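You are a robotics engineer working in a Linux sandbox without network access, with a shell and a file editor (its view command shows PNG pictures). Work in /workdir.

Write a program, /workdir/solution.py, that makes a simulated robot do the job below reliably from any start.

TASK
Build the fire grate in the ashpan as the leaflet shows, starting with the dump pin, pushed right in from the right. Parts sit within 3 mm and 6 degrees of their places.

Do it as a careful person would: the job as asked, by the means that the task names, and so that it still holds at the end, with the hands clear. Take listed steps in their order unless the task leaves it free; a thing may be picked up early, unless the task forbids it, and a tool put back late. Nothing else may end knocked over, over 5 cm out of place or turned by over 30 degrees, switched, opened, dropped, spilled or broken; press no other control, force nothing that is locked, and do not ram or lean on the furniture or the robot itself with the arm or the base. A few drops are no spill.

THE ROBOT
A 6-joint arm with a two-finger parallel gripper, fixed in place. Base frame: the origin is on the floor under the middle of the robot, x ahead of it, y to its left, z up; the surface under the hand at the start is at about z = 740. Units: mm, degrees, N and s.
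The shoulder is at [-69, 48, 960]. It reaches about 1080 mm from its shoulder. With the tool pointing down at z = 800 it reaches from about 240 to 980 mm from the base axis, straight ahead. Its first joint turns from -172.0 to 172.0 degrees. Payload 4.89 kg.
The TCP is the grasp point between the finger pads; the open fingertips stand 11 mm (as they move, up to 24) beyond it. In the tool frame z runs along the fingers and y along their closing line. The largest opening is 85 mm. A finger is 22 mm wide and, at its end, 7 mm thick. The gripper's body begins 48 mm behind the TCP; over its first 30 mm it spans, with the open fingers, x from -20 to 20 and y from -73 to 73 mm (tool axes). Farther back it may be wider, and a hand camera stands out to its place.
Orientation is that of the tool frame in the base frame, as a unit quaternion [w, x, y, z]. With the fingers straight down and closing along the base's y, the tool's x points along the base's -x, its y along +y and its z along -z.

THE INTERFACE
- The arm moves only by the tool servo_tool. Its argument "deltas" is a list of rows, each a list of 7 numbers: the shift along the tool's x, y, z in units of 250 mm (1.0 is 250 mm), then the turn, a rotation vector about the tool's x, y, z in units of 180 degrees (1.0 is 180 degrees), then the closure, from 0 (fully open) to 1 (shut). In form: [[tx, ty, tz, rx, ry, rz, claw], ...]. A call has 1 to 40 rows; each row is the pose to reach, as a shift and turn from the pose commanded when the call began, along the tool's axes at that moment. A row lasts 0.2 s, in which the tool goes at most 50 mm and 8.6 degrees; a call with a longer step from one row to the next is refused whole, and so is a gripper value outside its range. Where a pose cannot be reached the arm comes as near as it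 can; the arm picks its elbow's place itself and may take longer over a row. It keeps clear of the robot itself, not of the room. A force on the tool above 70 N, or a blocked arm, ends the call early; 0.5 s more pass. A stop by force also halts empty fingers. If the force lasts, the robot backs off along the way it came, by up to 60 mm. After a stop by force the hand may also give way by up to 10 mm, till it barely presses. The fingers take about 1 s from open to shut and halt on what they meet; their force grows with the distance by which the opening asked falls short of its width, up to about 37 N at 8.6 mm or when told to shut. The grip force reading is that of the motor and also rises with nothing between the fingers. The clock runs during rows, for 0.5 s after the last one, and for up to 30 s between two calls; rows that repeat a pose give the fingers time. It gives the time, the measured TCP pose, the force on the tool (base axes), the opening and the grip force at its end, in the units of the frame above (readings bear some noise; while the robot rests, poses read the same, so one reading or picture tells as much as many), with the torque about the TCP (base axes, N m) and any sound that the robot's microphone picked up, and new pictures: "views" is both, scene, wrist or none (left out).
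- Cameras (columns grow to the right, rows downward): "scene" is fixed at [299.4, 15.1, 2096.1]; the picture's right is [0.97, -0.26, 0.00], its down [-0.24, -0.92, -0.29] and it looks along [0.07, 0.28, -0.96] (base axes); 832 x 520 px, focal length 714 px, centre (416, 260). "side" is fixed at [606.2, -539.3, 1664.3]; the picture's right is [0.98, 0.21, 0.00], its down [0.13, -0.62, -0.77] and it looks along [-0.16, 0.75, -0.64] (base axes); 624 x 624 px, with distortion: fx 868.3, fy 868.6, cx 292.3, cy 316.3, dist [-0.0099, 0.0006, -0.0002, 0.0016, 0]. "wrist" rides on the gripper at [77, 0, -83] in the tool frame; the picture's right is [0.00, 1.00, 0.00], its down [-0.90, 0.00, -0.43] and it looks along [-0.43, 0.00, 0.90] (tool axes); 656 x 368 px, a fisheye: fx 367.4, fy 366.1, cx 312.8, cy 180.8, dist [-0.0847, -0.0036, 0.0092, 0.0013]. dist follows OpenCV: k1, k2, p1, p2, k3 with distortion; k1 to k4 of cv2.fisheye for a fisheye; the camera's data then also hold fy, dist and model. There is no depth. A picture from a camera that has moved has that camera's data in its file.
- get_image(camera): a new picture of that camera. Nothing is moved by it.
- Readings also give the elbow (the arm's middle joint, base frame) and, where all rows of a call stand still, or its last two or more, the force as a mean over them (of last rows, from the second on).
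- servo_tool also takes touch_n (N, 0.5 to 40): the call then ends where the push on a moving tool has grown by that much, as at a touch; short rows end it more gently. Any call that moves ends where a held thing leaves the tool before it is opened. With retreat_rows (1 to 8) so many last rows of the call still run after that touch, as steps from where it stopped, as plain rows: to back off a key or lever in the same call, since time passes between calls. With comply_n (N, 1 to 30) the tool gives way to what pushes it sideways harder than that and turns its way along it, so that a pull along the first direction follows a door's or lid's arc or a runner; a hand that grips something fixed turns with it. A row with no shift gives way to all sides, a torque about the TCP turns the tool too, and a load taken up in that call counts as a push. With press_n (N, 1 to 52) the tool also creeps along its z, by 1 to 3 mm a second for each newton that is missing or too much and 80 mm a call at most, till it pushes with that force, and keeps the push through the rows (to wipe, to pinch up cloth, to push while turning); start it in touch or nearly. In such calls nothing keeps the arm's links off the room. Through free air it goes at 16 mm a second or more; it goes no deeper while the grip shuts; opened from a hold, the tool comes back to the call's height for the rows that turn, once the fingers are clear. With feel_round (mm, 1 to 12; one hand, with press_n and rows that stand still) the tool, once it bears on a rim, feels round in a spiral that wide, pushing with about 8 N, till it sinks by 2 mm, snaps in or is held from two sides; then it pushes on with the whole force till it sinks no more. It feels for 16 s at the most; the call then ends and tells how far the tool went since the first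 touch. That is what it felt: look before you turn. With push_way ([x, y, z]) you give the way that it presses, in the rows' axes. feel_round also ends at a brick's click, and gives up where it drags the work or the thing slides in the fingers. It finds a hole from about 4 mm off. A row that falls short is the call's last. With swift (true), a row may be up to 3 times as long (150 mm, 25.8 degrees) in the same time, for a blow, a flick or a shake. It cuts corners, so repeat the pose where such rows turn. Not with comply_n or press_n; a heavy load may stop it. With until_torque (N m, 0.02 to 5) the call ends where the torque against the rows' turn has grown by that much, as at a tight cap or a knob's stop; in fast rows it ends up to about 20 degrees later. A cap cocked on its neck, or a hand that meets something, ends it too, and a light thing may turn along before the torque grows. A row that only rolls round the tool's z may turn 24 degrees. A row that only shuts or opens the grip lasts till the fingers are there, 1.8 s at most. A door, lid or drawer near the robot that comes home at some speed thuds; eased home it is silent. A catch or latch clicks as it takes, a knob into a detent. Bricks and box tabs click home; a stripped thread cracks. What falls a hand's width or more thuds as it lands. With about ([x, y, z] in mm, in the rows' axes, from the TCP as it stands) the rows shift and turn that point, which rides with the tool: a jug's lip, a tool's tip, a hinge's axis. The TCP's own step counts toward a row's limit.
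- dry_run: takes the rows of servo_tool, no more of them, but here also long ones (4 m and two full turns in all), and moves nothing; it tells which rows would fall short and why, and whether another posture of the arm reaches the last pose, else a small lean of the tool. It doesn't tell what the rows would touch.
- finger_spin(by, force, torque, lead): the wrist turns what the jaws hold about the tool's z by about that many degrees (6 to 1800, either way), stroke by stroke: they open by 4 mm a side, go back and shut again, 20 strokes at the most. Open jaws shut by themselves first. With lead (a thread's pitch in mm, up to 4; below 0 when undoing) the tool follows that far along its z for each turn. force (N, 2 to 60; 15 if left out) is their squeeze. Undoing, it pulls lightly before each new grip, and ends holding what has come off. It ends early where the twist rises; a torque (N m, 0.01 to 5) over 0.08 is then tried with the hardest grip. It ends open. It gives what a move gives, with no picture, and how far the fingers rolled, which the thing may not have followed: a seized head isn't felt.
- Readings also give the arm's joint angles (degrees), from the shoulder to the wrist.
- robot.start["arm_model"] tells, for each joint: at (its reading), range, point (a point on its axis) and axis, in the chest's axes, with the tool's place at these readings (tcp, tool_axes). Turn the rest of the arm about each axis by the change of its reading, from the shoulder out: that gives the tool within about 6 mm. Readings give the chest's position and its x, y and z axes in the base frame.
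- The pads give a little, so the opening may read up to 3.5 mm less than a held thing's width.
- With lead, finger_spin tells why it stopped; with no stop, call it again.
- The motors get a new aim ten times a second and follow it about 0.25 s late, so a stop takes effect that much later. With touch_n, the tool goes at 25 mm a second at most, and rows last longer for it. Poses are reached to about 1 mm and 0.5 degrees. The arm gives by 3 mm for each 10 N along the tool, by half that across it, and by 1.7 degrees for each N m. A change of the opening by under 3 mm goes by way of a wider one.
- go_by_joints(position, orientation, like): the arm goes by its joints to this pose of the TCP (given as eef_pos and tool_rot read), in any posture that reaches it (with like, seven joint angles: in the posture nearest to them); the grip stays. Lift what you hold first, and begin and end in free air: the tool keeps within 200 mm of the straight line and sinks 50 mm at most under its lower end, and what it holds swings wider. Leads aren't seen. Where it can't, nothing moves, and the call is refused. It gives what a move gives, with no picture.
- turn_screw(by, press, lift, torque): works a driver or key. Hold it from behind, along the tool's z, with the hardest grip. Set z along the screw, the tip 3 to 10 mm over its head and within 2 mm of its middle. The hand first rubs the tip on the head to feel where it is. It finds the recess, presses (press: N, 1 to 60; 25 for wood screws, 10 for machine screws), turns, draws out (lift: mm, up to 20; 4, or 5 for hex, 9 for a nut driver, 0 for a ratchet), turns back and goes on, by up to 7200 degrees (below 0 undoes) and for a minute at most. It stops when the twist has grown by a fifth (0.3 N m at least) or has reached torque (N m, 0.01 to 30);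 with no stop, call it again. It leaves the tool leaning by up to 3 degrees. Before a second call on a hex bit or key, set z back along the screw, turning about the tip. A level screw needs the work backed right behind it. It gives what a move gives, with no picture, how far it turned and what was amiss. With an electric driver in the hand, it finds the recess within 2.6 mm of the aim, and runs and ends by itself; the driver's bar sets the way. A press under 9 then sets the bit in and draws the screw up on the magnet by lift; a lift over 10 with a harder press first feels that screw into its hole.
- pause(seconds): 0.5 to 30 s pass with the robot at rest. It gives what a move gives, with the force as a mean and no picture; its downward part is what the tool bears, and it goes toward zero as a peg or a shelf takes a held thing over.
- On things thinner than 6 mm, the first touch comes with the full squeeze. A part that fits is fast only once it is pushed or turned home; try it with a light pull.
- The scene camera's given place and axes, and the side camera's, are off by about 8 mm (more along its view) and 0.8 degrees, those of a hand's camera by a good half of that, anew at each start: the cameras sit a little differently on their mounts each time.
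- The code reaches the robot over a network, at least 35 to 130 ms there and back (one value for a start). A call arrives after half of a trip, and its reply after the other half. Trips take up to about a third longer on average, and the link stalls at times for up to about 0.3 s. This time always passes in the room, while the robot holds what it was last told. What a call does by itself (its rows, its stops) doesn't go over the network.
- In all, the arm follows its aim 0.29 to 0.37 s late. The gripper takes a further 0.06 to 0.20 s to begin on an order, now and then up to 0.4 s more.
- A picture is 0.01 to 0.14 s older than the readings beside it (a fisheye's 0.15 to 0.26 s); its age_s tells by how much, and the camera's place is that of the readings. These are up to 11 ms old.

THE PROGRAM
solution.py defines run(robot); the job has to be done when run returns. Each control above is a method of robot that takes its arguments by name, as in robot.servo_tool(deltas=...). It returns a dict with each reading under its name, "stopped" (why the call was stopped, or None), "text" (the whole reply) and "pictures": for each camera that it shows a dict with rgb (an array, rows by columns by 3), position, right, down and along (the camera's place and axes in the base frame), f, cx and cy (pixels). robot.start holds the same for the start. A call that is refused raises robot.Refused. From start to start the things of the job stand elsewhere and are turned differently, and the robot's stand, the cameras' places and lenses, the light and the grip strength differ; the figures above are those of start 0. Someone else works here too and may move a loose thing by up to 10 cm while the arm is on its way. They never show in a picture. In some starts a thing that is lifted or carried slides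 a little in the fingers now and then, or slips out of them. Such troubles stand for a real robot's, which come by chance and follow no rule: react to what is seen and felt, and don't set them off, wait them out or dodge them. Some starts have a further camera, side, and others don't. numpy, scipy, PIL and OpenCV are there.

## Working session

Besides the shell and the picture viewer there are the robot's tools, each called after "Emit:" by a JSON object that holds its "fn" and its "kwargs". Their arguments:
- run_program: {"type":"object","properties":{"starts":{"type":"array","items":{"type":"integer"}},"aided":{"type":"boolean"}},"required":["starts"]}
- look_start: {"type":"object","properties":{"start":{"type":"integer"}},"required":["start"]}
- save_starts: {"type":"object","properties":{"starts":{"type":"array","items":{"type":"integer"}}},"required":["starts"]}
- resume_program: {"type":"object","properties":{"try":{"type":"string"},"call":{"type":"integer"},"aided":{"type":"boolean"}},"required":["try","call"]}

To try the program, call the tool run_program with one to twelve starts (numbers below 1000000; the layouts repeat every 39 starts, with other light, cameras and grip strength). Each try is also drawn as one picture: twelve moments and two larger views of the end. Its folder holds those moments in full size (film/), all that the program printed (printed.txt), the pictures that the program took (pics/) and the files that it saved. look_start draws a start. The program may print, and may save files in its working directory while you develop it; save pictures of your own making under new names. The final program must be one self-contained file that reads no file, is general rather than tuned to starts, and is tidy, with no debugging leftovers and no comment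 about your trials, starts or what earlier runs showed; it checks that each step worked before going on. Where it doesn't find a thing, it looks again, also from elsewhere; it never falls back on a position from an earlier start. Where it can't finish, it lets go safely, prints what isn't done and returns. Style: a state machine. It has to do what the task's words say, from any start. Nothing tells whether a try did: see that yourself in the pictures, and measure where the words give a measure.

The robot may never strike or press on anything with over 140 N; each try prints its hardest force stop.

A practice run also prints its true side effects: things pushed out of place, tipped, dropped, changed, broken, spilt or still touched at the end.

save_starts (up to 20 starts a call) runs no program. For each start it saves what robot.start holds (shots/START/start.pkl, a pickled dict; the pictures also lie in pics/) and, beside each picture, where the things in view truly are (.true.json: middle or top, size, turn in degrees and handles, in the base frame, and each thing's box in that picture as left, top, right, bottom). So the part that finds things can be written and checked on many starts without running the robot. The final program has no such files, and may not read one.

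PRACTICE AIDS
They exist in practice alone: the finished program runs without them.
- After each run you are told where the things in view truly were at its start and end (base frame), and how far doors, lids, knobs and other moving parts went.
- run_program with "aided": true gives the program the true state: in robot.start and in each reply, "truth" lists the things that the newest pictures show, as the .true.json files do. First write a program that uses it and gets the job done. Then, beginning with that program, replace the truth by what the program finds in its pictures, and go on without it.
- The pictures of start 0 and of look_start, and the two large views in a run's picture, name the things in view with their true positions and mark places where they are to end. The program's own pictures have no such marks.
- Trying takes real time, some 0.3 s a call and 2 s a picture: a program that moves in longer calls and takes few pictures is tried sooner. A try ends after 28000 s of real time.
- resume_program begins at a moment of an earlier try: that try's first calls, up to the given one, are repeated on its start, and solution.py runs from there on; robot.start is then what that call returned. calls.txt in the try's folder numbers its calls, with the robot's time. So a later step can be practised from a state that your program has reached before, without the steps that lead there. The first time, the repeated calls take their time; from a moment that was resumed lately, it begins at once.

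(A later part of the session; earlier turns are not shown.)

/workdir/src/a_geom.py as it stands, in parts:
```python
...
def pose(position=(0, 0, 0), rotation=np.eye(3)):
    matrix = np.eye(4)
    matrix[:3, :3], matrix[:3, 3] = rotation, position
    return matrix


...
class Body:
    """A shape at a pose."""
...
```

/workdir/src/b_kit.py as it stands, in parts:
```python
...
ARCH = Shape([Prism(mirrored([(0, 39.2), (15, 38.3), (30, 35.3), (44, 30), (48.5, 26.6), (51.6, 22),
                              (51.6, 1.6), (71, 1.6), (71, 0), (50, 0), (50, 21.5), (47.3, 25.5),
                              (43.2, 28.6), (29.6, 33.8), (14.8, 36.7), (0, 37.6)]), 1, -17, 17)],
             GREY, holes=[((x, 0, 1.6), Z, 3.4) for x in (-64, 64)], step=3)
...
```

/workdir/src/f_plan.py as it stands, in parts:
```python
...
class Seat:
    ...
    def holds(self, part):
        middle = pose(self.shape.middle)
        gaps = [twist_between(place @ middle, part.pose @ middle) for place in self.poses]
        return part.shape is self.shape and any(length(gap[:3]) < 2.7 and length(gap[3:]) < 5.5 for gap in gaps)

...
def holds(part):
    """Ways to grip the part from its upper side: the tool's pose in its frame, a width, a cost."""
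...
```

```bash
cd /workdir; cat src/c_vision.py src/d_find.py
```

```text
# ------------------------------------------------------------------------------------ vision

class View:
    """A picture, with the pose of the camera that took it and the colour class of each pixel."""

    def __init__(self, picture, table_tint=None, opening=0.0):
        self.focal = np.array([picture["f"], picture.get("fy", picture["f"])])
        self.centre = np.array([picture["cx"], picture["cy"]])
        self.model, self.distortion = picture.get("model"), np.array(picture.get("dist", np.zeros(5)))
        self.pose = pose(picture["position"], np.c_[picture["right"], picture["down"], picture["along"]])
        self.tool, self.hand, self.opening = None, [], opening
        rgb = np.asarray(picture["rgb"], np.float32)
        self.image = cv2.GaussianBlur(rgb, (0, 0), 0.6)
        smooth = cv2.GaussianBlur(rgb, (0, 0), 0.8) + 6
        chroma = np.log(smooth[..., [0, 2]] / smooth[..., [1]])
        if table_tint is None:
            green = chroma[(chroma[..., 0] < -0.04) & (chroma[..., 1] < 0) & (chroma.sum(2) < -0.17)]
            table_tint = np.median(green, 0) if len(green) else np.float32((-0.16, -0.2))
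        self.table_tint = table_tint
        chroma = np.minimum(chroma - table_tint, np.float32((0.8, 1)))
        gaps = np.array([length(chroma - tint) ** 2 for tint in TINTS])
        odds = np.exp((gaps.min(0) - gaps) / 0.008)
        self.shares = odds / odds.sum(0)

    def place(self, tool, mount):
        """Sets a wrist view's pose from that of the tool in the kit's frame."""
        self.pose = tool @ mount
        self.hand = [Body(hand_shape(round(self.opening), 1.0), tool)]

    def project(self, points):
        x, y, z = np.moveaxis(apply(inverse(self.pose), points), -1, 0)
        if self.model == "fisheye":
            radius = np.maximum(np.hypot(x, y), 1e-9)
            angle = np.minimum(np.arctan2(radius, z), 1.4)
            scale = angle * np.polyval([*self.distortion[::-1], 1], angle ** 2) / radius
        else:
            z = np.maximum(z, 1.0)
            scale = (1 + self.distortion[0] * np.minimum((x * x + y * y) / z ** 2, 1)) / z
        return (np.stack([x * scale, y * scale], -1) * self.focal + self.centre).astype(np.float32)

    def shows(self, points, blockers=(), border=4):
        """Which of the points lie in the picture with nothing in front of them."""
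        pixels, size = self.project(points), np.array(self.image.shape[1::-1])
        seen = ((pixels > border) & (pixels < size - border)).all(1)
        rays = points - self.pose[:3, 3]
        seen &= unit(rays) @ self.pose[:3, 2] > 0.5
        for blocker in [*self.hand, *blockers]:
            seen[seen] = (blocker.entry(self.pose[:3, 3], rays[seen]) - 1) * length(rays[seen]) > -1.0
        return seen


def sample(image, pixels):
    """The image at a grid of pixels, zero outside."""
    pixels = np.asarray(pixels, np.float32)
    return cv2.remap(image, pixels[..., 0], pixels[..., 1], cv2.INTER_LINEAR)


def pick(image, pixels):
    """The image at a list of pixels, zero outside."""
    column, row = np.clip(pixels + 1.5, 0, np.add(image.shape[::-1], 1)).astype(int).T
    return np.pad(image, 1)[row, column]


def outline(body, eye):
    """The body's edges as seen from a place: points, tangents, outward normals, colours.

    The colour is that inside a silhouette edge, and zero at an edge between two visible faces.
    """
    (edges, colours), eye = body.shape.edges, apply(inverse(body.pose), eye)
    point, tangent, first, second = edges.transpose(1, 0, 2)
    ray = unit(eye - point)
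    a, b = dot(first, ray), dot(second, ray)
    silhouette = a * b < 0
    keep = silhouette | ((np.minimum(a, b) > 0.15) & (dot(first, second) < 0.7))
    keep &= length(np.cross(ray, tangent)) > 0.3
    if body.shape is PIN:
        keep &= silhouette & (colours == BRASS)
    rotation = body.pose[:3, :3].T
    return (apply(body.pose, point[keep]), tangent[keep] @ rotation, (first + second)[keep] @ rotation,
            (colours * silhouette)[keep])


@dataclass
class Matches:
    """Edge points, with the way across each edge in pixels per mm and the picture's edge along it."""
    points: np.ndarray
    across: np.ndarray
    offset: np.ndarray
    weight: np.ndarray
    silhouette: np.ndarray

    def slopes(self, frame):
        """How the offsets change with a twist along the axes of a frame."""
        rotation = frame[:3, :3]
        lever = np.cross(self.points - frame[:3, 3], self.across)
        return np.hstack([self.across @ rotation, np.radians(lever @ rotation)])


NO_MATCHES = Matches(np.zeros((0, 3)), np.zeros((0, 3)), np.zeros(0), np.zeros(0), np.zeros(0, bool))


def match_edges(view, body, blockers, reach):
    """Looks for each visible edge of the body within so many pixels of where it should be."""
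    eye = view.pose[:3, 3]
    points, tangents, outward, colours = outline(body, eye)
    seen = view.shows(points, [body, *blockers], 4 + reach)
    if reach > 4:
        seen &= colours > 0
    points, tangents, outward, colours = points[seen], tangents[seen], outward[seen], colours[seen]
    if not len(points):
        return NO_MATCHES
    across = unit(np.cross(points - eye, tangents))
    across *= np.where(dot(across, outward) < 0, -1, 1)[:, None]
    pixel_size = length(points - eye)[:, None] / view.focal[0]
    pixels = view.project(points)
    out = view.project(points + across * pixel_size) - pixels
    along = unit(view.project(points + tangents) - pixels)
    steps = np.arange(-np.ceil(reach) - 2.5, np.ceil(reach) + 2.6, 0.5)
    grid = pixels[:, None] + out[:, None] * steps[:, None]
    profile = np.mean([sample(view.image, grid + k * along[:, None]) for k in (-2, -1, 0, 1, 2)], 0)
    slope = length(profile[:, 2:] - profile[:, :-2]) / np.sqrt(profile[:, 1:-1].mean(2) + 20)
    before, peak, after = slope[:, 3:-5], slope[:, 4:-4], slope[:, 5:-3]
    steps = steps[5:-5]
    score = ((peak > before) & (peak >= after) & (peak > 0.35)) * np.minimum(peak, 2.5) ** 0.5
    score = score * np.exp(-(steps / reach) ** 2)
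    silhouette = colours > 0
    for colour in np.unique(colours[silhouette]):
        rows = colours == colour
        share = np.mean([sample(view.shares[colour], grid[rows] + k * along[rows, None]) for k in (-2, 0, 2)], 0)
        score[rows] *= (0.02 + share[:, 1:-9]) * (1.15 - share[:, 10:])
    best = np.arange(len(points)), score.argmax(1)
    refined = 0.25 * (before[best] - after[best]) / (before[best] - 2 * peak[best] + after[best] - 1e-9)
    weight = np.minimum(score[best] * np.exp((steps[best[1]] / reach) ** 2), 1)
    return Matches(points, across / pixel_size, steps[best[1]] + np.clip(refined, -0.5, 0.5), weight, silhouette)


def match_shaft(view, pin, blockers, reach):
    """Looks for the middle of the pin's shaft, whose sides mirror the table."""
    eye, axis = view.pose[:3, 3], pin.pose[:3, 0]
    points = apply(pin.pose, np.outer(np.arange(-123, -3, 1.5), X))
    points = points[view.shows(points + 3.2 * unit(eye - points), [pin, *blockers], 12)]
    if not len(points):
        return NO_MATCHES
    pixel_size = length(points - eye)[:, None] / view.focal[0]
    across, pixels = unit(np.cross(points - eye, axis)), view.project(points)
    out = view.project(points + across * pixel_size) - pixels
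    steps = (3 / pixel_size + reach + 1) * np.linspace(-1, 1, 41)
    grey = sample(view.shares[GREY], pixels[:, None] + out[:, None] * steps[..., None])
    width = grey.sum(1) * (steps[:, 1] - steps[:, 0]) * pixel_size[:, 0]
    weight = np.clip(np.minimum(width - 1, 9 - width) / 2, 0, 1)
    offset = dot(grey, steps) / (grey.sum(1) + 1e-6)
    return Matches(points, across / pixel_size, offset, weight, width < 9)


def robust_step(slopes, offset, weight, reach, gap, slack):
    """The step that best explains the offsets, given that the prior guess lies at the gap."""
    step, noise = np.zeros(slopes.shape[1]), 1.0 + 0.3 * reach
    for width in reach * np.array([1.5, 1, 0.7, 0.5, 0.5, 0.5]):
        trust = weight / (1 + ((offset - slopes @ step) / width) ** 2) ** 2 / noise ** 2
        weighted = slopes.T * trust
        step = np.linalg.solve(weighted @ slopes + np.diag(slack ** -2.0), weighted @ offset + gap / slack ** 2)
    return step


def joined(matches):
    return Matches(*(np.concatenate(column) for column in zip(*(vars(m).values() for m in matches))))


def fit(body, views, blockers, slack, reaches=(7, 5, 3, 2, 1.5)):
    """Moves the body onto its edges in the views; gives the share of its outline that fits.

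    The slack tells how far off the body may be along and about its own axes.
    """
    guess, slack = body.pose, np.array(slack, float)
    matchers = [match_edges] + [match_shaft] * (body.shape is PIN)
    for reach in reaches:
        found = joined([match(view, body, blockers, reach) for view in views for match in matchers])
        slopes = found.slopes(body.pose)
        step = robust_step(slopes, found.offset, found.weight, reach, twist_between(body.pose, guess), slack)
        body.pose = twisted(body.pose, step)
    close = (abs(found.offset - slopes @ step) < 1.0) * np.minimum(found.weight / 0.12, 1)
    return close[found.silhouette].sum() / max(found.silhouette.sum(), 25)


def calibrate(views, kit, mount, reaches):
    """Fits the kit's pose and the wrist camera's mount to the fixtures in the views."""
    slack = np.array([30, 30, 0.001, 0.001, 0.001, 5, 8, 8, 16, 1, 1, 1])
    for reach in reaches:
        slopes, matches = [], []
        for view in views:
            view.place(inverse(kit) @ view.tool, mount)
            for body in BOARDS + [ASHPAN] * (reach < 8):
                matches.append(match_edges(view, body, [ASHPAN] * (body is not ASHPAN), reach))
                slopes.append(np.hstack([matches[-1].slopes(pose()), -matches[-1].slopes(view.pose)]))
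        found, slopes = joined(matches), np.vstack(slopes)
        step = robust_step(slopes, found.offset, found.weight, reach, np.zeros(12), slack)
        kit, mount = twisted(kit, step[:6]), twisted(mount, step[6:])
    for view in views:
        view.place(inverse(kit) @ view.tool, mount)
    return kit, mount, np.average(abs(found.offset - slopes @ step) < 0.7, weights=found.weight + 1e-9)


def plan_grid(low, high, step, height):
    xs, ys = np.meshgrid(np.arange(low[0], high[0], step), np.arange(low[1], high[1], step))
    return np.stack([xs, ys, np.full(xs.shape, float(height))], -1)


def match_plan(plan, grid, pattern, reach, yaws):
    """The pose at which a pattern, a function of points, fits a plan best, and its score."""
    step, best = grid[0, 1, 0] - grid[0, 0, 0], (pose(), 0.0)
    half = step * round(reach / step)
    points = plan_grid((-half, -half), (half + 1, half + 1), step, 0)
    for yaw in yaws:
        template = pattern(points.reshape(-1, 3) @ turn(Z, yaw)).reshape(points.shape[:2])
        scores = cv2.filter2D(plan, -1, template.astype(np.float32), borderType=cv2.BORDER_CONSTANT)
        _, score, _, (column, row) = cv2.minMaxLoc(scores)
        if score > best[1]:
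            best = pose(grid[row, column], turn(Z, yaw)), score
    return best


def find_kit(view, around, span, step, yaws):
    """Finds the pattern of the wooden boards on the table; gives the kit's pose and a score."""
    def boards(points):
        gap = np.min([board.distance(points + 3 * Z) for board in BOARDS], 0)
        wooden = (gap < 0) & (ASHPAN.distance(points + 10 * Z) > 0)
        return (wooden - 0.5 * (~wooden & (gap < 14))) / wooden.sum()

    grid = plan_grid(around[:2] - span, around[:2] + span, step, around[2] + 8)
    wood = sample(cv2.GaussianBlur(view.shares[WOOD] + view.shares[RED], (0, 0), 1), view.project(grid))
    kit, score = match_plan(wood, grid, boards, 385, yaws)
    return shifted(kit, -8 * Z), score


def find_leaflet(views):
    """Finds the front of the leaflet's stand by the bare table around it."""
    def front(points):
        gap = np.maximum(abs(points[:, 0]) - 210, -96.5 - points[:, 1])
        band = (abs(gap) < 12) & (points[:, 1] < 20)
        return band * np.sign(gap) * 2 / band.sum()

    grid = plan_grid((-400, 40), (400, 420), 3, 0)
    bare = np.max([sample(view.shares[GREEN], view.project(grid)) for view in views], 0)
    return match_plan(bare, grid, front, 260, np.arange(-16, 17, 2))

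# ------------------------------------------------------------------------- finding the parts

SURE, LIKELY = 0.68, 0.4
NARROW, WIDE = 10.0, 30.0
# How each part may lie in a narrow or a wide strip of the plan: a roll, then a turn about z.
STANDING, FLAT = [(0, 0), (180, 0)], [(90, 0), (-90, 0)]
RESTS = {FIRE_BAR: {NARROW: STANDING, WIDE: FLAT},
         SIDE_BAR: {NARROW: STANDING, WIDE: FLAT},
         PIN: {NARROW: [(0, 0), (0, 180)]},
         ARCH: {WIDE: STANDING + FLAT},
         BEARER: {NARROW: STANDING, WIDE: FLAT},
         DAMPER: {NARROW: [(0, 0), (0, 180)], WIDE: list(itertools.product((90, -90), range(0, 360, 30)))}}


def near(bodies, point, reach):
    return [body for body in bodies if body.distance(point[None])[0] < reach]


def clearance(points, bodies):
    """The least distance of the points from the bodies and the table."""
    return min([points[:, 2].min()] + [body.distance(points).min() for body in bodies])


def examine(body, views, bodies, slack=(8, 8, 8, 8, 6, 6), reaches=(9, 6, 4, 2.5, 1.5)):
    """Fits the body to the views that show it best; gives how well its outline and colours fit."""
    blockers = near([other for other in bodies if other is not body], body.middle, 130)
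    points = body.skin[::len(body.shape.skin) // 25]
    merits = [view.shows(points, blockers).mean() / length(view.pose[:3, 3] - body.middle) for view in views]
    chosen = [views[k] for k in np.argsort(merits)[::-1][:5] if merits[k] > 0]
    if not chosen:
        return 0.0
    merit = fit(body, chosen, blockers, slack, reaches)
    for colour, core in body.shape.cores.items():
        points = apply(body.pose, core)
        shares = [pick(view.shares[colour], view.project(points[view.shows(points, blockers)])) for view in chosen]
        means = [share.mean() for share in shares if len(share) > 5] or [1.0]
        merit *= min(np.percentile(means, 60) / (0.5 if colour == BRASS else 0.8), 1)
    return merit


def hull(views, low, high):
    """The points of a box that no view shows against the bare table or a bare board."""
    points = lattice(low, high, 3.3).astype(np.float32)
    for view in views:
        bare = cv2.erode(view.shares[GREEN] + view.shares[WOOD], np.ones((3, 3)))
        points = points[pick(bare, view.project(points)) < 0.5]
    return points


def unexplained(points, colour, views, bodies):
    """Those of the points that have the colour in two views where no known body accounts for it."""
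    matches = np.array([pick(view.shares[colour], view.project(points)) > 0.5 for view in views])
    keep = matches.sum(0) >= 2
    for body in bodies:
        keep[keep] = body.distance(points[keep]) > 2.5
    points, matches = points[keep].astype(float), matches[:, keep]
    alike = [body for body in bodies if body.shape.colour in (colour, None)]
    for view, match in zip(views, matches):
        eye = view.pose[:3, 3]
        match[match] = np.isfinite(TABLE.entry(eye, points[match] - eye))
        for body in [*view.hand, *alike]:
            match[match] = np.isinf(body.entry(eye, points[match] - eye))
    return points[matches.sum(0) >= 2]


def blobs(points):
    """The points, split into groups that hang together in the plan, the largest first."""
    if not len(points):
        return []
    cells = ((points[:, :2] - points[:, :2].min(0)) // 6).astype(int)
    plan = np.zeros(cells.max(0) + 1, np.uint8)
    plan[tuple(cells.T)] = 1
    count, labels = cv2.connectedComponents(cv2.dilate(plan, np.ones((2, 2))))
    groups = [points[labels[tuple(cells.T)] == k] for k in range(1, count)]
    large = [group for group in groups if len(group) >= 25 and length(np.ptp(group[:, :2], axis=0)) > 48]
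    return sorted(large, key=len, reverse=True)


def strip(points, span, width):
    """The frame of the strip that holds most of the points, and which points lie in it."""
    best = 0, 0, 0
    for yaw in range(0, 180, 2):
        flat = points[:, :2] @ turn(Z, yaw)[:2, :2]
        cells = ((flat - flat.min(0)) // 2).astype(int)
        counts = np.zeros(cells.max(0) + 1, np.float32)
        np.add.at(counts, tuple(cells.T), 1)
        sums = cv2.boxFilter(counts, -1, (int(width // 2) | 1, int(span // 2) | 1), normalize=False,
                             borderType=cv2.BORDER_CONSTANT)
        if sums.max() > best[0]:
            best = sums.max(), yaw, flat.min(0) + 2 * np.argwhere(sums == sums.max())[0] + 1
    flat = points[:, :2] @ turn(Z, best[1])[:2, :2]
    inside = (abs(flat - best[2]) < (span / 2 + 6, width / 2 + 3)).all(1)
    along = flat[inside, 0] - (flat[inside, 0].min() + flat[inside, 0].max()) / 2
    slope, middle = np.linalg.lstsq(np.c_[along, np.ones(len(along))], points[inside], rcond=None)[0]
    pitch = np.degrees(np.arcsin(unit(slope)[2]))
    return pose(middle, turn(Z, heading(slope)) @ turn(Y, -pitch * (abs(pitch) > 7))), inside


def lowered(body, bodies):
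    """The body, moved up or down to where it rests on something."""
    points, others = body.skin, near(bodies, body.middle, 90)
    lift = next((z for z in np.arange(-points[:, 2].min(), 25) if clearance(points + z * Z, others) > -1.5), 0)
    return Body(body.shape, shifted(body.pose, lift * Z))


def slid_onto_brass(pin, views):
    """The pin, moved along its length to where its head looks most like brass."""
    places = [pin.pose @ pose((slide, 0, 0)) for slide in np.arange(-70, 70, 3.5)]
    heads = np.array([apply(place, PIN.cores[BRASS]) for place in places])
    brass = sum(sample(view.shares[BRASS], view.project(heads)).mean(1) for view in views)
    return Body(PIN, places[brass.argmax()])


def proposals(points, shapes, views, bodies):
    """Rounds of parts that might account for the points, the likeliest round first."""
    strips = lru_cache(None)(lambda span, width: strip(points, span, width))
    for level, slide, side in [(1, 0, 0), (0, 0, 0), (1, -1, 0), (1, 1, 0), (1, 0, -6), (1, 0, 6)]:
        guesses = []
        for shape in shapes:
            for width, rests in RESTS[shape].items():
                frame, inside = strips(76 if shape is DAMPER else 144, width)
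                spare = (shape.high[0] - shape.low[0] - np.ptp(points[inside] @ frame[:3, 0])) / 2
                if slide and abs(spare) < 6:
                    continue
                frame = pose(frame[:3, 3], turn(Z, heading(frame[:, 0]))) if level else frame
                frame = frame @ pose((slide * spare, side, 0))
                for roll, yaw in rests:
                    body = Body(shape, frame @ pose(rotation=turn(Z, yaw) @ turn(X, roll)) @ pose(-shape.middle))
                    body = lowered(body, bodies) if level else body
                    guesses.append(slid_onto_brass(body, views) if shape is PIN else body)
        yield guesses


def identify(points, shapes, views, bodies):
    """The part that best accounts for a group of points, and its merit."""
    best = None, 0.0
    for guesses in proposals(points, shapes, views, bodies):
        for body in guesses:
            if np.sum(body.distance(points) < 4) < 15:
                continue
            merit = examine(body, views, bodies)
            if merit > best[1] and -3.5 < clearance(body.skin, near(bodies, body.middle, 90)) < 4:
                best = body, merit
        if best[1] > SURE:
            break
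    return best


def search(points, wanted, views, bodies):
    """Parts of one colour that account for the points, the best fitting first."""
    found, groups = [], blobs(points)
    for _ in range(16):
        sure = Counter(body.shape for merit, body in found if merit > SURE)
        missing = wanted - Counter(body.shape for _, body in found)
        if not groups or not wanted - sure or not missing and len(groups[0]) < 300:
            break
        group, known = groups.pop(0), bodies + [body for _, body in found]
        body, merit = identify(group, list(wanted - sure), views, known)
        if merit > LIKELY:
            found.append((merit, body))
            rest = unexplained(group, body.shape.colour, views, known + [body])
        else:
            rest = group[~strip(group, 144, NARROW)[1]]
        groups = sorted(groups + blobs(rest), key=len, reverse=True)
    return [body for _, body in sorted(found, key=lambda entry: -entry[0])]


def find_parts(views, shapes, guesses, bodies):
    """Finds parts of the shapes, first among the guesses and then anywhere on the table."""
    found, wanted, points = [], Counter(shapes), hull(views, (-580, -380, 0), (430, 370, 80))

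    def accept(body):
        core = apply(body.pose, body.shape.cores[body.shape.colour])
        if wanted[body.shape] and all(np.mean(other.distance(core) < 0) < 0.15 for other in bodies + found):
            wanted[body.shape] -= 1
            found.append(body)

    for guess in guesses:
        body = Body(guess.shape, guess.pose)
        if (wanted[body.shape] and np.sum(guess.distance(points) < 1) > 40
                and examine(body, views, bodies + found, (2,) * 6, (4, 2.5, 1.5)) > LIKELY):
            accept(body)
    for colour in (RED, GREY):
        alike = Counter(shape for shape in wanted.elements() if shape.colour == colour)
        if alike:
            for body in search(unexplained(points, colour, views, bodies + found), alike, views, bodies + found):
                accept(body)
    return found


def stored_parts():
    """Parts as they would stand in the rack and on the stand."""
    bars = [Body(shape, pose((x, RACK_Y, 10), turn(Z, 90))) for shape in (SIDE_BAR, FIRE_BAR) for x in RACK_X]
    return bars + [Body(shape, pose((185, y, 6))) for shape, y in ((DAMPER, 120), (BEARER, 75), (BEARER, 30))]
```

```bash
cd /workdir; cat dev_trace.py v/opt.py t_plan.py rp.py load.py common.py mkresume.py build.sh slides.py; ls runs; nproc; free -g
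```

```text
# ---- development tracing (not part of the final program)
import pickle, time, traceback
np.set_printoptions(precision=1, suppress=True, linewidth=200)
DEV = dict(stop=None, log=[], events=[], calls=0, truth=None, clock=0.0)
DEV_NAME = {SIDE_BAR: 'tall side bar', FIRE_BAR: 'grey fire bar', BEARER: 'toothed bearer', DAMPER: 'red damper', PIN: 'dump pin', ARCH: 'steel fire arch'}


def dev_log(*a):
    import re
    line = "%d %.0fs " % (DEV['calls'], DEV['clock']) + " ".join(str(x) for x in a)
    DEV['log'].append(re.sub(r' +', ' ', re.sub(r'-?0\.(?=[ \]])', '0', line)).replace('[ ', '[').replace(' ]', ']').replace('. ', ' ').replace('.]', ']'))


def dev_pose(p):
    return "%s%s" % (p[:3, 3], Rotation.from_matrix(p[:3, :3]).as_euler('xyz', degrees=True)) if DEV.get('long') else "%s%s" % (p[:3, 3], Rotation.from_matrix(p[:3, :3]).as_euler('xyz', degrees=True).round().astype(int))


class DevRobot:
    def __init__(self, robot):
        self.r, self.start, self.Refused = robot, robot.start, robot.Refused

    def __getattr__(self, name):
        def call(**k):
            reply = getattr(self.r, name)(**k)
            DEV['calls'] += 1
            if DEV['calls'] > DEV.get('cap', 1100):
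                raise RuntimeError('call cap')
            DEV['clock'] = reply.get('clock', DEV['clock'])
            DEV['truth'] = reply.get('truth', DEV['truth'])
            DEV['reply'] = reply
            if name == 'dry_run' and 'every row' not in reply['text']:
                dev_log('   dry', len(k['deltas']), reply['text'][:200].replace('\n', ' '))
            return reply
        return call


def dev_truth(job, body):
    if not DEV['truth'] or body is None:
        return ''
    ts = [(apply(inverse(job.arm.kit), t['centre']), t) for t in DEV['truth'] if t['name'] == DEV_NAME[body.shape]]
    if not ts:
        return 'T none'
    c, t = min(ts, key=lambda e: length(e[0] - body.middle))
    return 'T-est %s yaw %.0f tilt %s' % (c - body.middle, wrapped(2 * (t['yaw'] - heading(job.arm.kit[:, 0]) - heading(body.pose[:, 0]) + 90 * ('bar' in t['name']))) / 2, t['tilt'])


def dev_patch(job):
    arm = job.arm
    send, look, inspect_ = arm.send, arm.look, job.inspect

    def dsend(poses, **o):
        r = send(poses, **o)
        if DEV['truth'] and DEV.get('track') and arm.closure > 0.99 and DEV['state'] in ('grasp', 'carry', 'insert', 'set_down') and job.part:
            rep = DEV['reply']
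            if DEV['track'] > 1:
                dlook()
            ts = [(apply(inverse(arm.reading), t['centre']), t) for t in DEV['truth'] if t['name'] == DEV_NAME[job.part.shape]]
            if ts:
                c, t = min(ts, key=lambda e: length(e[0]))
                dev_log('     T', DEV['state'], c, t['tilt'], 'z %.0f' % arm.tool[2, 3], 'op', arm.opening)
            DEV['reply'] = rep
        if r or o and length(arm.force) > 5:
            rep = DEV['reply']
            extra = [l for l in arm.text.split('\n') if l.split(':')[0] not in rep and not l.startswith(('mean', 'stopped'))]
            dev_log('   ', 'feel' if o else 'move', *o.values(), dev_pose(arm.tool), 'F', arm.force, 'op', arm.opening, 'STOP' * r, ' '.join(extra)[:160], '' if o else rep['stopped'])
        return r

    def dlook():
        v = look()
        DEV['events'].append(dict(kind='look', call=DEV['calls'], tool=v.tool, opening=v.opening, tint=arm.table_tint, state=DEV.get('state'), truth=DEV['truth']))
        return v

    def dinspect(part, *a, **k):
        seen, merit = inspect_(part, *a, **k)
        dev_log('  inspect', DEV_NAME[part.shape], 'q %.2f' % merit, dev_pose(seen.pose), 'moved', twist_between(part.pose, seen.pose), dev_truth(job, seen))
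        return seen, merit
    arm.send, arm.look, job.inspect = dsend, dlook, dinspect
    caught = job.caught_end

    def dcaught(push, moment):
        end = caught(push, moment)
        dev_log('    entry', push, moment.round(), 'CAUGHT %d' % end if end else '')
        return end
    job.caught_end = dcaught
    for st in State:
        name = st.name.lower()
        if not hasattr(job, name):
            continue

        def wrap(f=getattr(job, name), name=name):
            DEV['state'] = name
            snap = lambda bs: [(DEV_NAME[b.shape], b.pose.copy()) for b in bs]
            DEV['events'].append(dict(kind='state', state=name, call=DEV['calls'], kit=arm.kit, mount=arm.mount, loose=snap(job.loose), seated=snap(job.seated.values()),
                                      leaflet=LEAFLET.pose, part=snap([job.part]) if job.part else None, grip=job.grip))
            before, t = job.grip, time.process_time()
            try:
                out = f()
            except Setback as e:
                dev_log('SETBACK', name, e, np.round(job.merits, 2).tolist() if name == 'verify' else '')
                raise
            info = ''
            if name == 'survey':
                info = 'seated %d loose %d; ' % (len(job.seated), len(job.loose)) + ' '.join('%s%s%s' % (DEV_NAME[b.shape][-3:], b.middle.round().astype(int), '' if upper_side(b)[2] > 0 else upper_side(b)) for b in job.loose)
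            if name == 'verify':
                info = np.round(job.merits, 2).tolist()
            if name == 'locate' and job.transfer:
                tr = job.transfer
                info = 'grip %s w %.1f op %.1f cost %.0f out %s goal %s drop %.1f' % (dev_pose(tr.grip), tr.width, tr.opening, tr.cost, tr.way_out, dev_pose(tr.goal), tr.drop)
            if name == 'carry' and job.grip is not None:
                info = dev_truth(job, Body(job.part.shape, job.held_pose())) or '-' 
            t = time.process_time() - t
            if info or t > 1:
                dev_log(name.upper(), '(%.0f cpu)' % t if t > 1 else '', info)
            if DEV['stop'] and name == 'check' and len(job.seated) >= DEV['stop']:
                return State.DONE
            return out
        setattr(job, name, wrap)


def run(robot):
    job = Job(DevRobot(robot))
    if 'RESUME' in globals():
        st = pickle.loads(bytes.fromhex(RESUME))
        shape = {v: k for k, v in DEV_NAME.items()}
        job.arm.kit, job.arm.mount, job.arm.table_tint, LEAFLET.pose, job.calibrated = st['kit'], st['mount'], st['tint'], st['leaflet'], True
        job.loose = [Body(shape[n], p) for n, p in st['loose']]
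        job.seated = {seat: Body(seat.shape, seat.pose) for seat in SEATS for n, p in st['seated'] if np.allclose(p, seat.pose)}
        job.find_kit = lambda: State.CHOOSE
    dev_patch(job)
    try:
        job.run()
    except Exception:
        print(traceback.format_exc()[-900:])
    print('seated', len(job.seated), 'setbacks', job.setbacks, 'clock', DEV['clock'])
    open('trace.txt', 'w').write('\n'.join(DEV['log']) + '\n')
    pickle.dump(DEV['events'], open('events.pkl', 'wb'))
SETBACKS=5
DEV['track']=1
from load import *
NAME={v:k for k,v in SHAPE_OF.items()}
class R:
    def __init__(s,st): s.start=st
for s in (list(map(int,sys.argv[1:])) or range(39)):
    K=true_kit(s);arm=Arm(R(start(s)));arm.kit=K
    arm.joints=arm.solve(pose((0,-100,200),upright(270)),-10)
    parts=[]
    for t in truth(s):
        if t['name'] in SHAPE_OF:
            if t['name']=='dump pin': t=dict(t,tilt=0)
            if t['name']=='red damper': parts.append(Body(DAMPER,pose((185,120,6))));continue
            b=true_body(t,K)
            if t['tilt']>45: b.pose=inverse(K)@pose(t['centre'],turn(Z,t['yaw'])@turn(X,90))@pose(-b.shape.middle)
            parts.append(b)
    out=[];t0=time.time()
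    for p in parts:
        bodies=FIXTURES+[o for o in parts if o is not p]
        seat=[x for x in SEATS if x.shape is p.shape][0]
        tr=next((x for x in transfers(p,seat,bodies,[]) if arm.effort(x.pick)<999 and arm.effort(x.goal@x.grip)<999),None)
        if tr is None: out.append('NONE %s %s'%(NAME[p.shape],p.middle.round()))
        elif tr.cost>20 or not tr.seat: out.append('%s %s c%d %s'%(NAME[p.shape][-3:],p.middle.round(),tr.cost,'' if tr.seat else tr.goal[:3,3].round()))
    print(s,'%.0fs'%(time.time()-t0),len(SEATS[0].obstacles(parts)),len(SEATS[3].obstacles(parts)),'; '.join(out))
"""replay helpers: events of a try"""
from load import *
import json
from PIL import Image
class Try:
    def __init__(s,name):
        s.dir=sorted(glob.glob(f'/workdir/runs/*{name}'))[-1];s.ev=ld(s.dir+'/events.pkl')
        s.looks=[e for e in s.ev if e['kind']=='look'];s.states=[e for e in s.ev if e['kind']=='state']
        s.files=sorted(glob.glob(s.dir+'/pics/*_wrist.png'),key=lambda f:int(os.path.basename(f).split('_')[0]))[1:]
        s.kit,s.mount=s.states[-1]['kit'],s.states[-1]['mount']
    def state(s,call): return [e for e in s.states if e['call']<call][-1]
    def view(s,k):
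        e=s.looks[k];f=s.files[k];c=json.load(open(f[:-3]+'json'));c=c.get('camera',c) if isinstance(c.get('camera'),dict) else c
        v=View(dict(c,rgb=np.array(Image.open(f).convert('RGB'))),e['tint'],e['opening']);v.tool=e['tool'];v.place(inverse(s.kit)@v.tool,s.mount);v.e=e
        return v
    def views(s,a,b): return [s.view(k) for k,e in enumerate(s.looks) if a<=e['call']<=b]
    def bodies(s,call):
        st=s.state(call);LEAFLET.pose=st['leaflet'];mk=lambda l:[Body(SHAPE_OF[n],p) for n,p in l or []]
        return mk(st['loose']),mk(st['seated']),(mk(st['part']) or [None])[0]
def rect(v,axis,val,ur,vr,s=4,gamma=.7):
    U,V=np.meshgrid(np.arange(ur[0],ur[1],1/s),np.arange(vr[1],vr[0],-1/s));W=U*0+val
    P=np.stack({'z':(U,V,W),'y':(U,W,V),'x':(W,U,V)}[axis],-1)
    uv=v.project(P);im=cv2.remap(v.image,uv[...,0],uv[...,1],cv2.INTER_CUBIC)
    im=(255*(np.clip(im,0,255)/255.)**gamma).astype(np.uint8)
    for u in range(int(np.ceil(ur[0]/10))*10,ur[1],10):
        if u%20==0: cv2.putText(im,str(u),(int((u-ur[0])*s)-8,12),0,.4,(0,0,255),1)
        for w in range(int(np.ceil(vr[0]/10))*10,vr[1],10):
            cv2.drawMarker(im,(int(round((u-ur[0])*s)),int(round((vr[1]-w)*s))),(255,255,0),0,4)
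            if w%20==0: cv2.putText(im,str(w),(0,int((vr[1]-w)*s)+4),0,.4,(0,0,255),1)
    return im
import glob,pickle,time,os,sys
for _f in sorted(glob.glob('/workdir/src/[a-y]_*.py')): exec(compile(open(_f).read(),_f,'exec'))
from common import truth,start,montage,ld
np.set_printoptions(precision=2,suppress=True,linewidth=170)
def true_kit(s):
    d=[t for t in truth(s%39) if t['name']=='red damper'][0];K=turn(Z,d['yaw'])
    return pose(np.r_[d['centre'][:2],740]+K@[-185.4,-114.5,0],K)
SHAPE_OF={'tall side bar':SIDE_BAR,'grey fire bar':FIRE_BAR,'toothed bearer':BEARER,'red damper':DAMPER,'dump pin':PIN,'steel fire arch':ARCH}
def true_body(t,K):
    """pose in kit frame from truth (tilt only for 0/90 guess)"""
    sh=SHAPE_OF[t['name']];R=turn(Z,t['yaw']+(90 if 'bar' in t['name'] and t['tilt']<45 else 0))
    if t['tilt']>45: R=R@turn(X,90)
    c=(sh.low+sh.high)/2
    return Body(sh,inverse(K)@pose(np.array(t['centre'])-R@c,R))
def overlay(v,bodies,s=2,blockers=(),g=.7):
    im=cv2.resize((255*(v.image/255)**g).astype(np.uint8),None,fx=s,fy=s,interpolation=cv2.INTER_CUBIC)
    for b in bodies:
        p,t,o,tint=outline(b,v.pose[:3,3]);seen=v.shows(p,[x for x in bodies if x.shape.colour!=WOOD or x is b]+list(blockers))
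        for q,sil in zip(v.project(p[seen]) if seen.any() else [],tint[seen]>0):
            cv2.circle(im,(int(((q[0]+.5)*s-.5)*16),int(((q[1]+.5)*s-.5)*16)),14,(255,255,0) if sil else (0,255,255),-1,cv2.LINE_AA,4)
    return im
def crop_overlay(v,b,s=3,blockers=(),pad=15,size=(700,420),others=()):
    im=overlay(v,[b,*others],s,blockers);q=v.project(b.skin)*s
    c=((q.min(0)+q.max(0))/2).astype(int);im=np.pad(im,((size[1],)*2,(size[0],)*2,(0,0)))
    c=np.clip(c,0,np.array(v.image.shape[1::-1])*s).astype(int)
    return im[c[1]+size[1]//2:c[1]+size[1]//2+size[1],c[0]+size[0]//2:c[0]+size[0]//2+size[0]]
import json,glob,pickle,numpy as np,cv2
def truth(s):
    seen={}
    for f in glob.glob(f'/workdir/shots/{s}/pics/*.true.json'):
        for t in json.load(open(f))['things']:
            seen[(t['name'],tuple(t['centre']))]=t
    return list(seen.values())
def start(s): return pickle.load(open(f'/workdir/shots/{s}/start.pkl','rb'))
def project(c,P):
    P=np.asarray(P,float)-c['position']
    x=P@np.asarray(c['right']);y=P@np.asarray(c['down']);z=P@np.asarray(c['along'])
    fy=c.get('fy',c['f'])
    if c.get('model')=='fisheye':
        r=np.hypot(x,y);th=np.arctan2(r,z);k=c['dist'];t2=th*th
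        td=th*(1+t2*(k[0]+t2*(k[1]+t2*(k[2]+t2*k[3]))));s=td/np.maximum(r,1e-9)
        return np.stack([c['f']*x*s+c['cx'],fy*y*s+c['cy']],-1)
    x=x/z;y=y/z
    if 'dist' in c:
        k1,k2,p1,p2,k3=c['dist'];r2=x*x+y*y;g=1+r2*(k1+r2*(k2+r2*k3))
        x,y=x*g+2*p1*x*y+p2*(r2+2*x*x),y*g+p1*(r2+2*y*y)+2*p2*x*y
    return np.stack([c['f']*x+c['cx'],fy*y+c['cy']],-1)
def ortho(c,o,yaw,xr,yr,z,res=1.0):
    a=np.radians(yaw);ex=np.array([np.cos(a),np.sin(a),0]);ey=np.array([-np.sin(a),np.cos(a),0])
    X,Y=np.meshgrid(np.arange(xr[0],xr[1],res),np.arange(yr[1],yr[0],-res))
    P=np.array([o[0],o[1],z])+X[...,None]*ex+Y[...,None]*ey
    uv=project(c,P).astype(np.float32)
    return cv2.remap(c['rgb'],uv[...,0],uv[...,1],cv2.INTER_CUBIC)
def montage(ims,cols,name,scale=1):
    ims=[cv2.resize(i,None,fx=scale,fy=scale,interpolation=cv2.INTER_CUBIC) for i in ims]
    h=max(i.shape[0] for i in ims);w=max(i.shape[1] for i in ims)
    ims=[np.pad(i,((0,h-i.shape[0]),(0,w-i.shape[1]),(0,0))) for i in ims]
    while len(ims)%cols: ims.append(ims[0]*0)
    cv2.imwrite(name,np.vstack([np.hstack(ims[k:k+cols]) for k in range(0,len(ims),cols)])[...,::-1])
def ld(f): return pickle.load(open(f,'rb'))
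from rp import *
T=Try(sys.argv[1]);st=[e for e in T.states if e['state']=='choose' and e['call']<=int(sys.argv[2])][-1]
open('v/st.py','w').write('RESUME=%r\n'%pickle.dumps(dict(st,tint=T.looks[-1]['tint'])).hex());print('resume at call',st['call'])
#!/bin/bash
# build.sh [dev files...]  -> solution.py
cd /workdir; cat src/[a-z]_*.py "$@" > solution.py; python3 -m py_compile solution.py && wc -l solution.py
import sys,re,glob,numpy as np
for f in sorted(glob.glob('runs/%s_start*/trace.txt'%sys.argv[1])):
    prev=None;n=0;out=[]
    for l in open(f):
        m=re.match(r'(\d+) \d+s T (\w+) \[([^\]]*)\] (\d+) z (-?\d+) op ([\d.]+)',l)
        if 'inspect' in l: name=l.split()[4];prev=None
        if m and float(m[6])>1:
            c=np.array(m[3].split(),float);t=int(m[4])
            if prev is None: n+=1
            elif np.abs(c-prev[0]).max()>1.6: out.append('  call %s %s %s %s->%s tilt %d->%d z %s'%(m[1],name,m[2],prev[0],c,prev[1],t,m[5]))
            prev=c,t
        elif m and prev is not None and m[2] in('carry','grasp'): out.append('  call %s %s %s LOST'%(m[1],name,m[2]));prev=None
    print(f.split('/')[1],n,'carries');print(*out,sep='\n') if out else 0
003_start3
004_start0
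005_start0
006_start1
007_start0
007_start22
007_start28
007_start35
008_start28
009_start1
009_start10
009_start11
009_start2
009_start28
009_start3
009_start4
009_start5
009_start6
009_start7
009_start8
009_start9
010_start1
011_start1
012_start0
012_start1
012_start22
012_start35
013_start0
013_start13
013_start2
013_start28
013_start4
013_start6
014_start28
015_start28
016_start0
017_start33
017_start38
017_start41
017_start43
017_start45
017_start52
017_start61
017_start67
2
               total        used        free      shared  buff/cache   available
Mem:               3           0           3           0           0           3
Swap:              0           0           0
```

View /workdir/start0/pics/000_side.png

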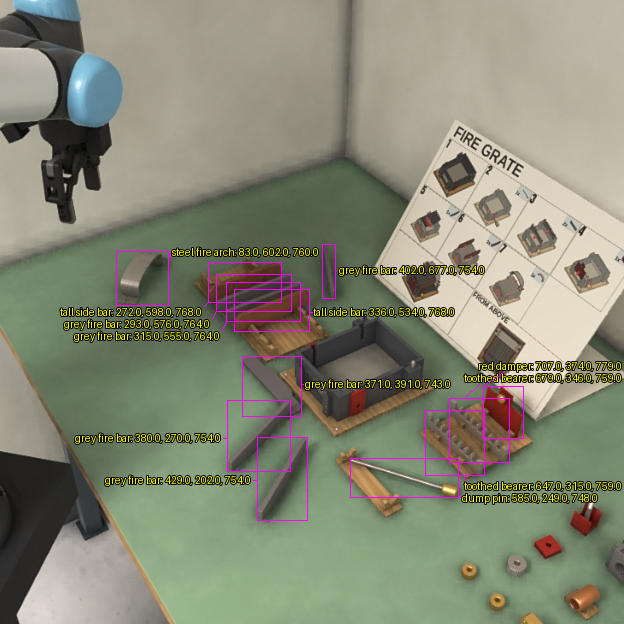

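```bash
cd /workdir; ls runs/013_start0 runs/013_start0/film; time python3 t_plan.py 0 13 33 38 28 2>&1 | tail
```

```text
runs/013_start0:
calls.txt
events.pkl
film
film.png
pics
printed.txt
solution.py
trace.txt

runs/013_start0/film:
00_0s.png
01_20s.png
02_64s.png
03_92s.png
04_122s.png
05_169s.png
06_217s.png
07_303s.png
08_377s.png
09_474s.png
10_657s.png
11_716s.png
0 3s 0 0 bar [ -64. -111.    3.] c86 [170. -94.  26.]; NONE steel fire arch [-417. -166.   20.]
13 8s 0 1 bar [-87.  32.  14.] c32 ; per [185. 114.  39.] c30 ; NONE steel fire arch [-293.  110.   20.]
33 3s 0 0 NONE steel fire arch [-211.  110.   20.]
38 4s 0 0 NONE steel fire arch [-167.   95.   20.]
28 10s 0 0 bar [ 2. 84. 22.] c164 [  3. 113.   0.]; NONE steel fire arch [-158.  126.   20.]
real	0m28.930s
user	0m28.824s
sys	0m0.236s
```

```bash
cd /workdir; python3 slides.py 017; grep -h -B3 -A2 "SETBACK" runs/017_start43/trace.txt | grep -v " T " | cut -c1-330 | head -50
```

```text
017_start33 12 carries
017_start38 15 carries
  call 330 side carry [ 0.6  0.2 34.6]->[ 0.  -0.4 39.9] tilt 0->0 z 139
  call 355 side insert [-0.9  0.3 38.9]->[-1.6  0.2 42.9] tilt 4->7 z 109
  call 361 side carry LOST
017_start41 14 carries
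017_start43 12 carries
  call 114 bearer insert [ 6.5 -0.1 17.1]->[ 6.2 -0.2 19. ] tilt 1->1 z 83
  call 194 fire carry [ 0.7 -0.1 22.2]->[ 0.  -0.1 25.9] tilt 0->0 z 122
  call 389 fire carry LOST
017_start45 9 carries
017_start52 3 carries
017_start61 11 carries
  call 177 fire carry LOST
017_start67 1 carries
229 318s feel 12 [-32.1 0.2 79.5][180 0 -90] F [0.1 0.2 1.2] op 6.8 STOP 
230 319s SETBACK insert the part does not go into its seat 
233 326s CARRY T-est [0 0.4 -4.2] yaw 0 tilt 0
--
389 547s move [-97.1 -47.6 130.9][-180 0 118] F [0.2 0.1 -0.7] op 0.1 STOP stopped in row 12: the held thing left the tool; the commanded pose is now the measured one
389 547s SETBACK carry the hand met something on its way 
431 587s SURVEY (3 cpu) seated 7 loose 6; bar[-280 -35 29] bar[-190 -34 28] rch[-183 122 21] bar[-364 75 14] bar[-433 -38 14] bar[-203 -125 3][0 -1 0]
431 587s CHOOSE (7 cpu) 
--
486 684s inspect grey fire bar q 0.94 [19 -0.9 40.1][1 0 90] moved [-0.9 -1 0.1 0.5 -0.1 0.2] T-est [0.1 0 -0.1] yaw -0 tilt 0
486 684s CHOOSE (3 cpu) 
492 693s inspect grey fire bar q 0.85 [-200.4 -112.1 8.8][-107 0 167] moved [-0.1 -5.7 0.8 -17.1 0 0.1] T-est [-0.2 0.7 -1.7] yaw 7 tilt 90
492 693s SETBACK locate the part cannot be gripped 
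534 735s SURVEY (1 cpu) seated 9 loose 4; bar[-280 -35 28] bar[-190 -34 28] rch[-183 122 21] bar[-203 -124 2][0 -1 0]
534 735s SETBACK choose no part can be gripped for the fire bar in notch 5 
576 779s SURVEY (1 cpu) seated 9 loose 4; bar[-280 -35 29] bar[-190 -34 28] rch[-183 122 20] bar[-203 -125 3][0 -1 0]
576 779s SETBACK choose no part can be gripped for the fire bar in notch 5 
```

```bash
cd /workdir; cat > /tmp/a.py <<'E'
from load import *
b=Body(ARCH,pose((-300,-200,0)))
print(len(list(holds(b))))
skin=ARCH.skin;beneath=skin[abs(skin[:,0])<11];print(np.ptp(beneath[:,0]),beneath[:,2].min(),beneath[:,2].max())
E
cp /tmp/a.py a.py; python3 a.py; git log --oneline 2>/dev/null | head -3; ls keep
```

```text
0
18.127659574468083 37.05371184505114 39.2
430_wrist.json
430_wrist.png
433_wrist.json
433_wrist.png
441_wrist.json
441_wrist.png
448_wrist.json
448_wrist.png
451_wrist.json
451_wrist.png
465_wrist.json
465_wrist.png
473_wrist.json
473_wrist.png
476_wrist.json
476_wrist.png
483_wrist.json
483_wrist.png
491_wrist.json
491_wrist.png
494_wrist.json
494_wrist.png
503_wrist.json
503_wrist.png
```

```bash
cd /workdir; awk '$1>=372 && $1<=392' runs/017_start43/trace.txt | cut -c1-220; echo; awk '$1>=160 && $1<=180' runs/017_start61/trace.txt | cut -c1-220; echo;  awk '$1>=315 && $1<=364' runs/017_start38/trace.txt | cut -c1-200
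```

```text
377 524s inspect grey fire bar q 0.87 [-263.1 -146.7 0.2][0 0 177] moved [-0.1 0.9 0.6 3.4 0.1 -0.1] T-est [0 -0.4 -0.2] yaw 0 tilt 0
378 524s LOCATE (2 cpu) grip [0 0 45][180 0 0] w 7.0 op 21.0 cost 18 out [0 0 0] goal [-18 0 40][0 0 90] drop 7.5
387 541s T grasp [-0.1 -0.4 31] 0 z 45 op 7.0
388 544s T grasp [-0.2 0 31.6] 0 z 71 op 7.0
389 547s T carry [10.7 80.7 76.9] 0 z 131 op 0.1
389 547s move [-97.1 -47.6 130.9][-180 0 118] F [0.2 0.1 -0.7] op 0.1 STOP stopped in row 12: the held thing left the tool; the commanded pose is now the measured one
389 547s SETBACK carry the hand met something on its way 

165 242s inspect grey fire bar q 0.94 [-250.2 -34.9 9.6][1 0 90] moved [-0.2 0.2 -0.7 0.3 0.1 0] T-est [0.5 0.2 0.4] yaw -0 tilt 0
166 242s LOCATE grip [0 0 36][180 0 180] w 7.0 op 21.0 cost 0 out [0 0 0] goal [-30 0 40][0 0 90] drop 0.0
175 257s T grasp [-0.6 0.1 21.7] 0 z 46 op 7.1
176 260s T grasp [-0.8 0.1 21.2] 0 z 70 op 7.1
177 262s T carry [-92.3 -78 100.1] 0 z 123 op 0.0
177 262s move [-88.2 -7.9 122.6][180 0 -90] F [2.1 0.6 0.8] op 0.0 STOP stopped in row 8: the held thing left the tool; the commanded pose is now the measured one
177 262s SETBACK carry the hand met something on its way 

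315 501s inspect grey fire bar q 0.83 [6.7 0.3 39.4][0 0 90] moved [0.3 -0.7 -0.6 0.4 -0.3 0.1] T-est [-0.1 0.5 0.6] yaw -0 tilt 0
315 501s CHOOSE (4 cpu) 
322 515s inspect tall side bar q 0.95 [-279.9 -34.7 9.8][0 0 90] moved [0.2 -0.2 -0.8 -0.1 -0.1 0] T-est [-0.5 0.2 -0.3] yaw -0 tilt 0
323 515s LOCATE (2 cpu) grip [0 0 53][180 0 180] w 7.0 op 21.0 cost 16 out [0 0 0] goal [-42 0 40][0 0 90] drop 0.0
328 527s T grasp [0.6 -0.5 33.8] 0 z 63 op 6.9
329 529s T grasp [0.6 0.2 34.6] 0 z 88 op 6.9
330 532s T carry [0 -0.4 39.9] 0 z 139 op 6.9
330 532s CARRY T-est [0.4 -0.1 -5.5] yaw 0 tilt 0
331 533s T insert [0.3 -0.1 39.7] 0 z 111 op 6.9
332 535s T insert [0.5 0.1 39] 0 z 111 op 6.9
333 536s T insert [0.5 0.3 39.2] 0 z 111 op 6.9
334 537s T insert [0.4 -0.2 39.5] 0 z 111 op 6.9
335 539s T insert [0.1 0.9 39.1] 1 z 98 op 6.9
335 539s entry [-0.5 -0.5 3.2] [85 42 40] CAUGHT 1
336 540s T insert [0.6 0.1 39] 1 z 111 op 6.9
337 541s T insert [-0.2 0.3 39.2] 1 z 111 op 6.9
338 543s T insert [0.4 0 39.5] 2 z 99 op 6.9
338 543s entry [-0.3 -0.8 2] [85 -14 20] 
339 544s T insert [0.2 0.6 40] 2 z 98 op 6.9
339 544s feel 12 [-42.2 -0.6 98][-180 0 -90] F [0.1 0.3 0.2] op 6.9 STOP 
340 546s T insert [0.3 0 39.4] 2 z 110 op 6.9
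341 547s T insert [0.5 0.6 39.6] 2 z 111 op 6.9
342 548s T insert [0.1 0.9 39.9] 2 z 111 op 6.9
343 550s T insert [0.2 0 39.3] 1 z 98 op 6.9
343 550s entry [-0.6 0 0.5] [28 -14 -40] 
344 551s T insert [0.4 -0.1 39.9] 0 z 98 op 6.9
344 551s feel 12 [-43.5 0.3 97.9][180 0 -90] F [-0.1 0.1 0.9] op 6.9 STOP 
345 552s T insert [0 -0.1 39.3] 0 z 110 op 6.9
346 554s T insert [-0.1 0.3 39.2] 0 z 111 op 6.9
347 556s T insert [0 1.1 39.2] 3 z 98 op 6.9
347 556s entry [-2.7 0.6 1.8] [28 127 20] 
348 557s T insert [0 1.2 39.1] 3 z 98 op 6.9
348 557s feel 12 [-41.5 0.7 98.1][180 0 -90] F [-0.6 0.3 0.9] op 6.9 STOP 
349 558s T insert [0 1.2 38.9] 3 z 110 op 6.9
350 559s T insert [-0.1 0.9 39.3] 3 z 110 op 6.9
351 561s T insert [-0.6 1.3 38.8] 4 z 101 op 6.9
351 561s feel 12 [-42.2 0.8 100.8][180 0 -90] F [-2.6 -5 5] op 6.9 
351 561s entry [-2.6 -5.4 7.2] [127 85 -20] CAUGHT 1
352 562s T insert [-0.4 0.9 39.1] 4 z 108 op 6.9
353 564s T insert [-1.1 0.4 39.3] 4 z 111 op 6.9
354 565s T insert [-0.9 0.3 38.9] 4 z 100 op 6.9
354 565s entry [-1.5 -0.1 3.7] [-205 35 -20] CAUGHT -1
355 566s T insert [-1.6 0.2 42.9] 7 z 109 op 6.3
356 568s T insert [-1.9 0.7 42.2] 7 z 110 op 6.3
357 570s T insert [-1.1 0.9 42.1] 5 z 104 op 6.3
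357 570s feel 12 [-41.3 1.9 104.1][-180 0 -90] F [-0.4 -0.1 -0.3] op 6.3 STOP 
357 570s entry [0.4 -0.2 2.7] [-28 -14 60] 
358 571s T insert [-1.3 0.3 42.4] 5 z 110 op 6.3
358 571s SETBACK insert the part does not go into its seat 
361 576s T carry [-44.5 83.1 111.7] 0 z 140 op 0.0
361 576s move [-187.5 -129 139.5][180 0 -150] F [-0.4 -0.1 -0.6] op 0.0 STOP stopped in row 10: the held thing left the tool; the commanded pose is now the measured one
361 576s SETBACK carry the hand met something on its way 
```

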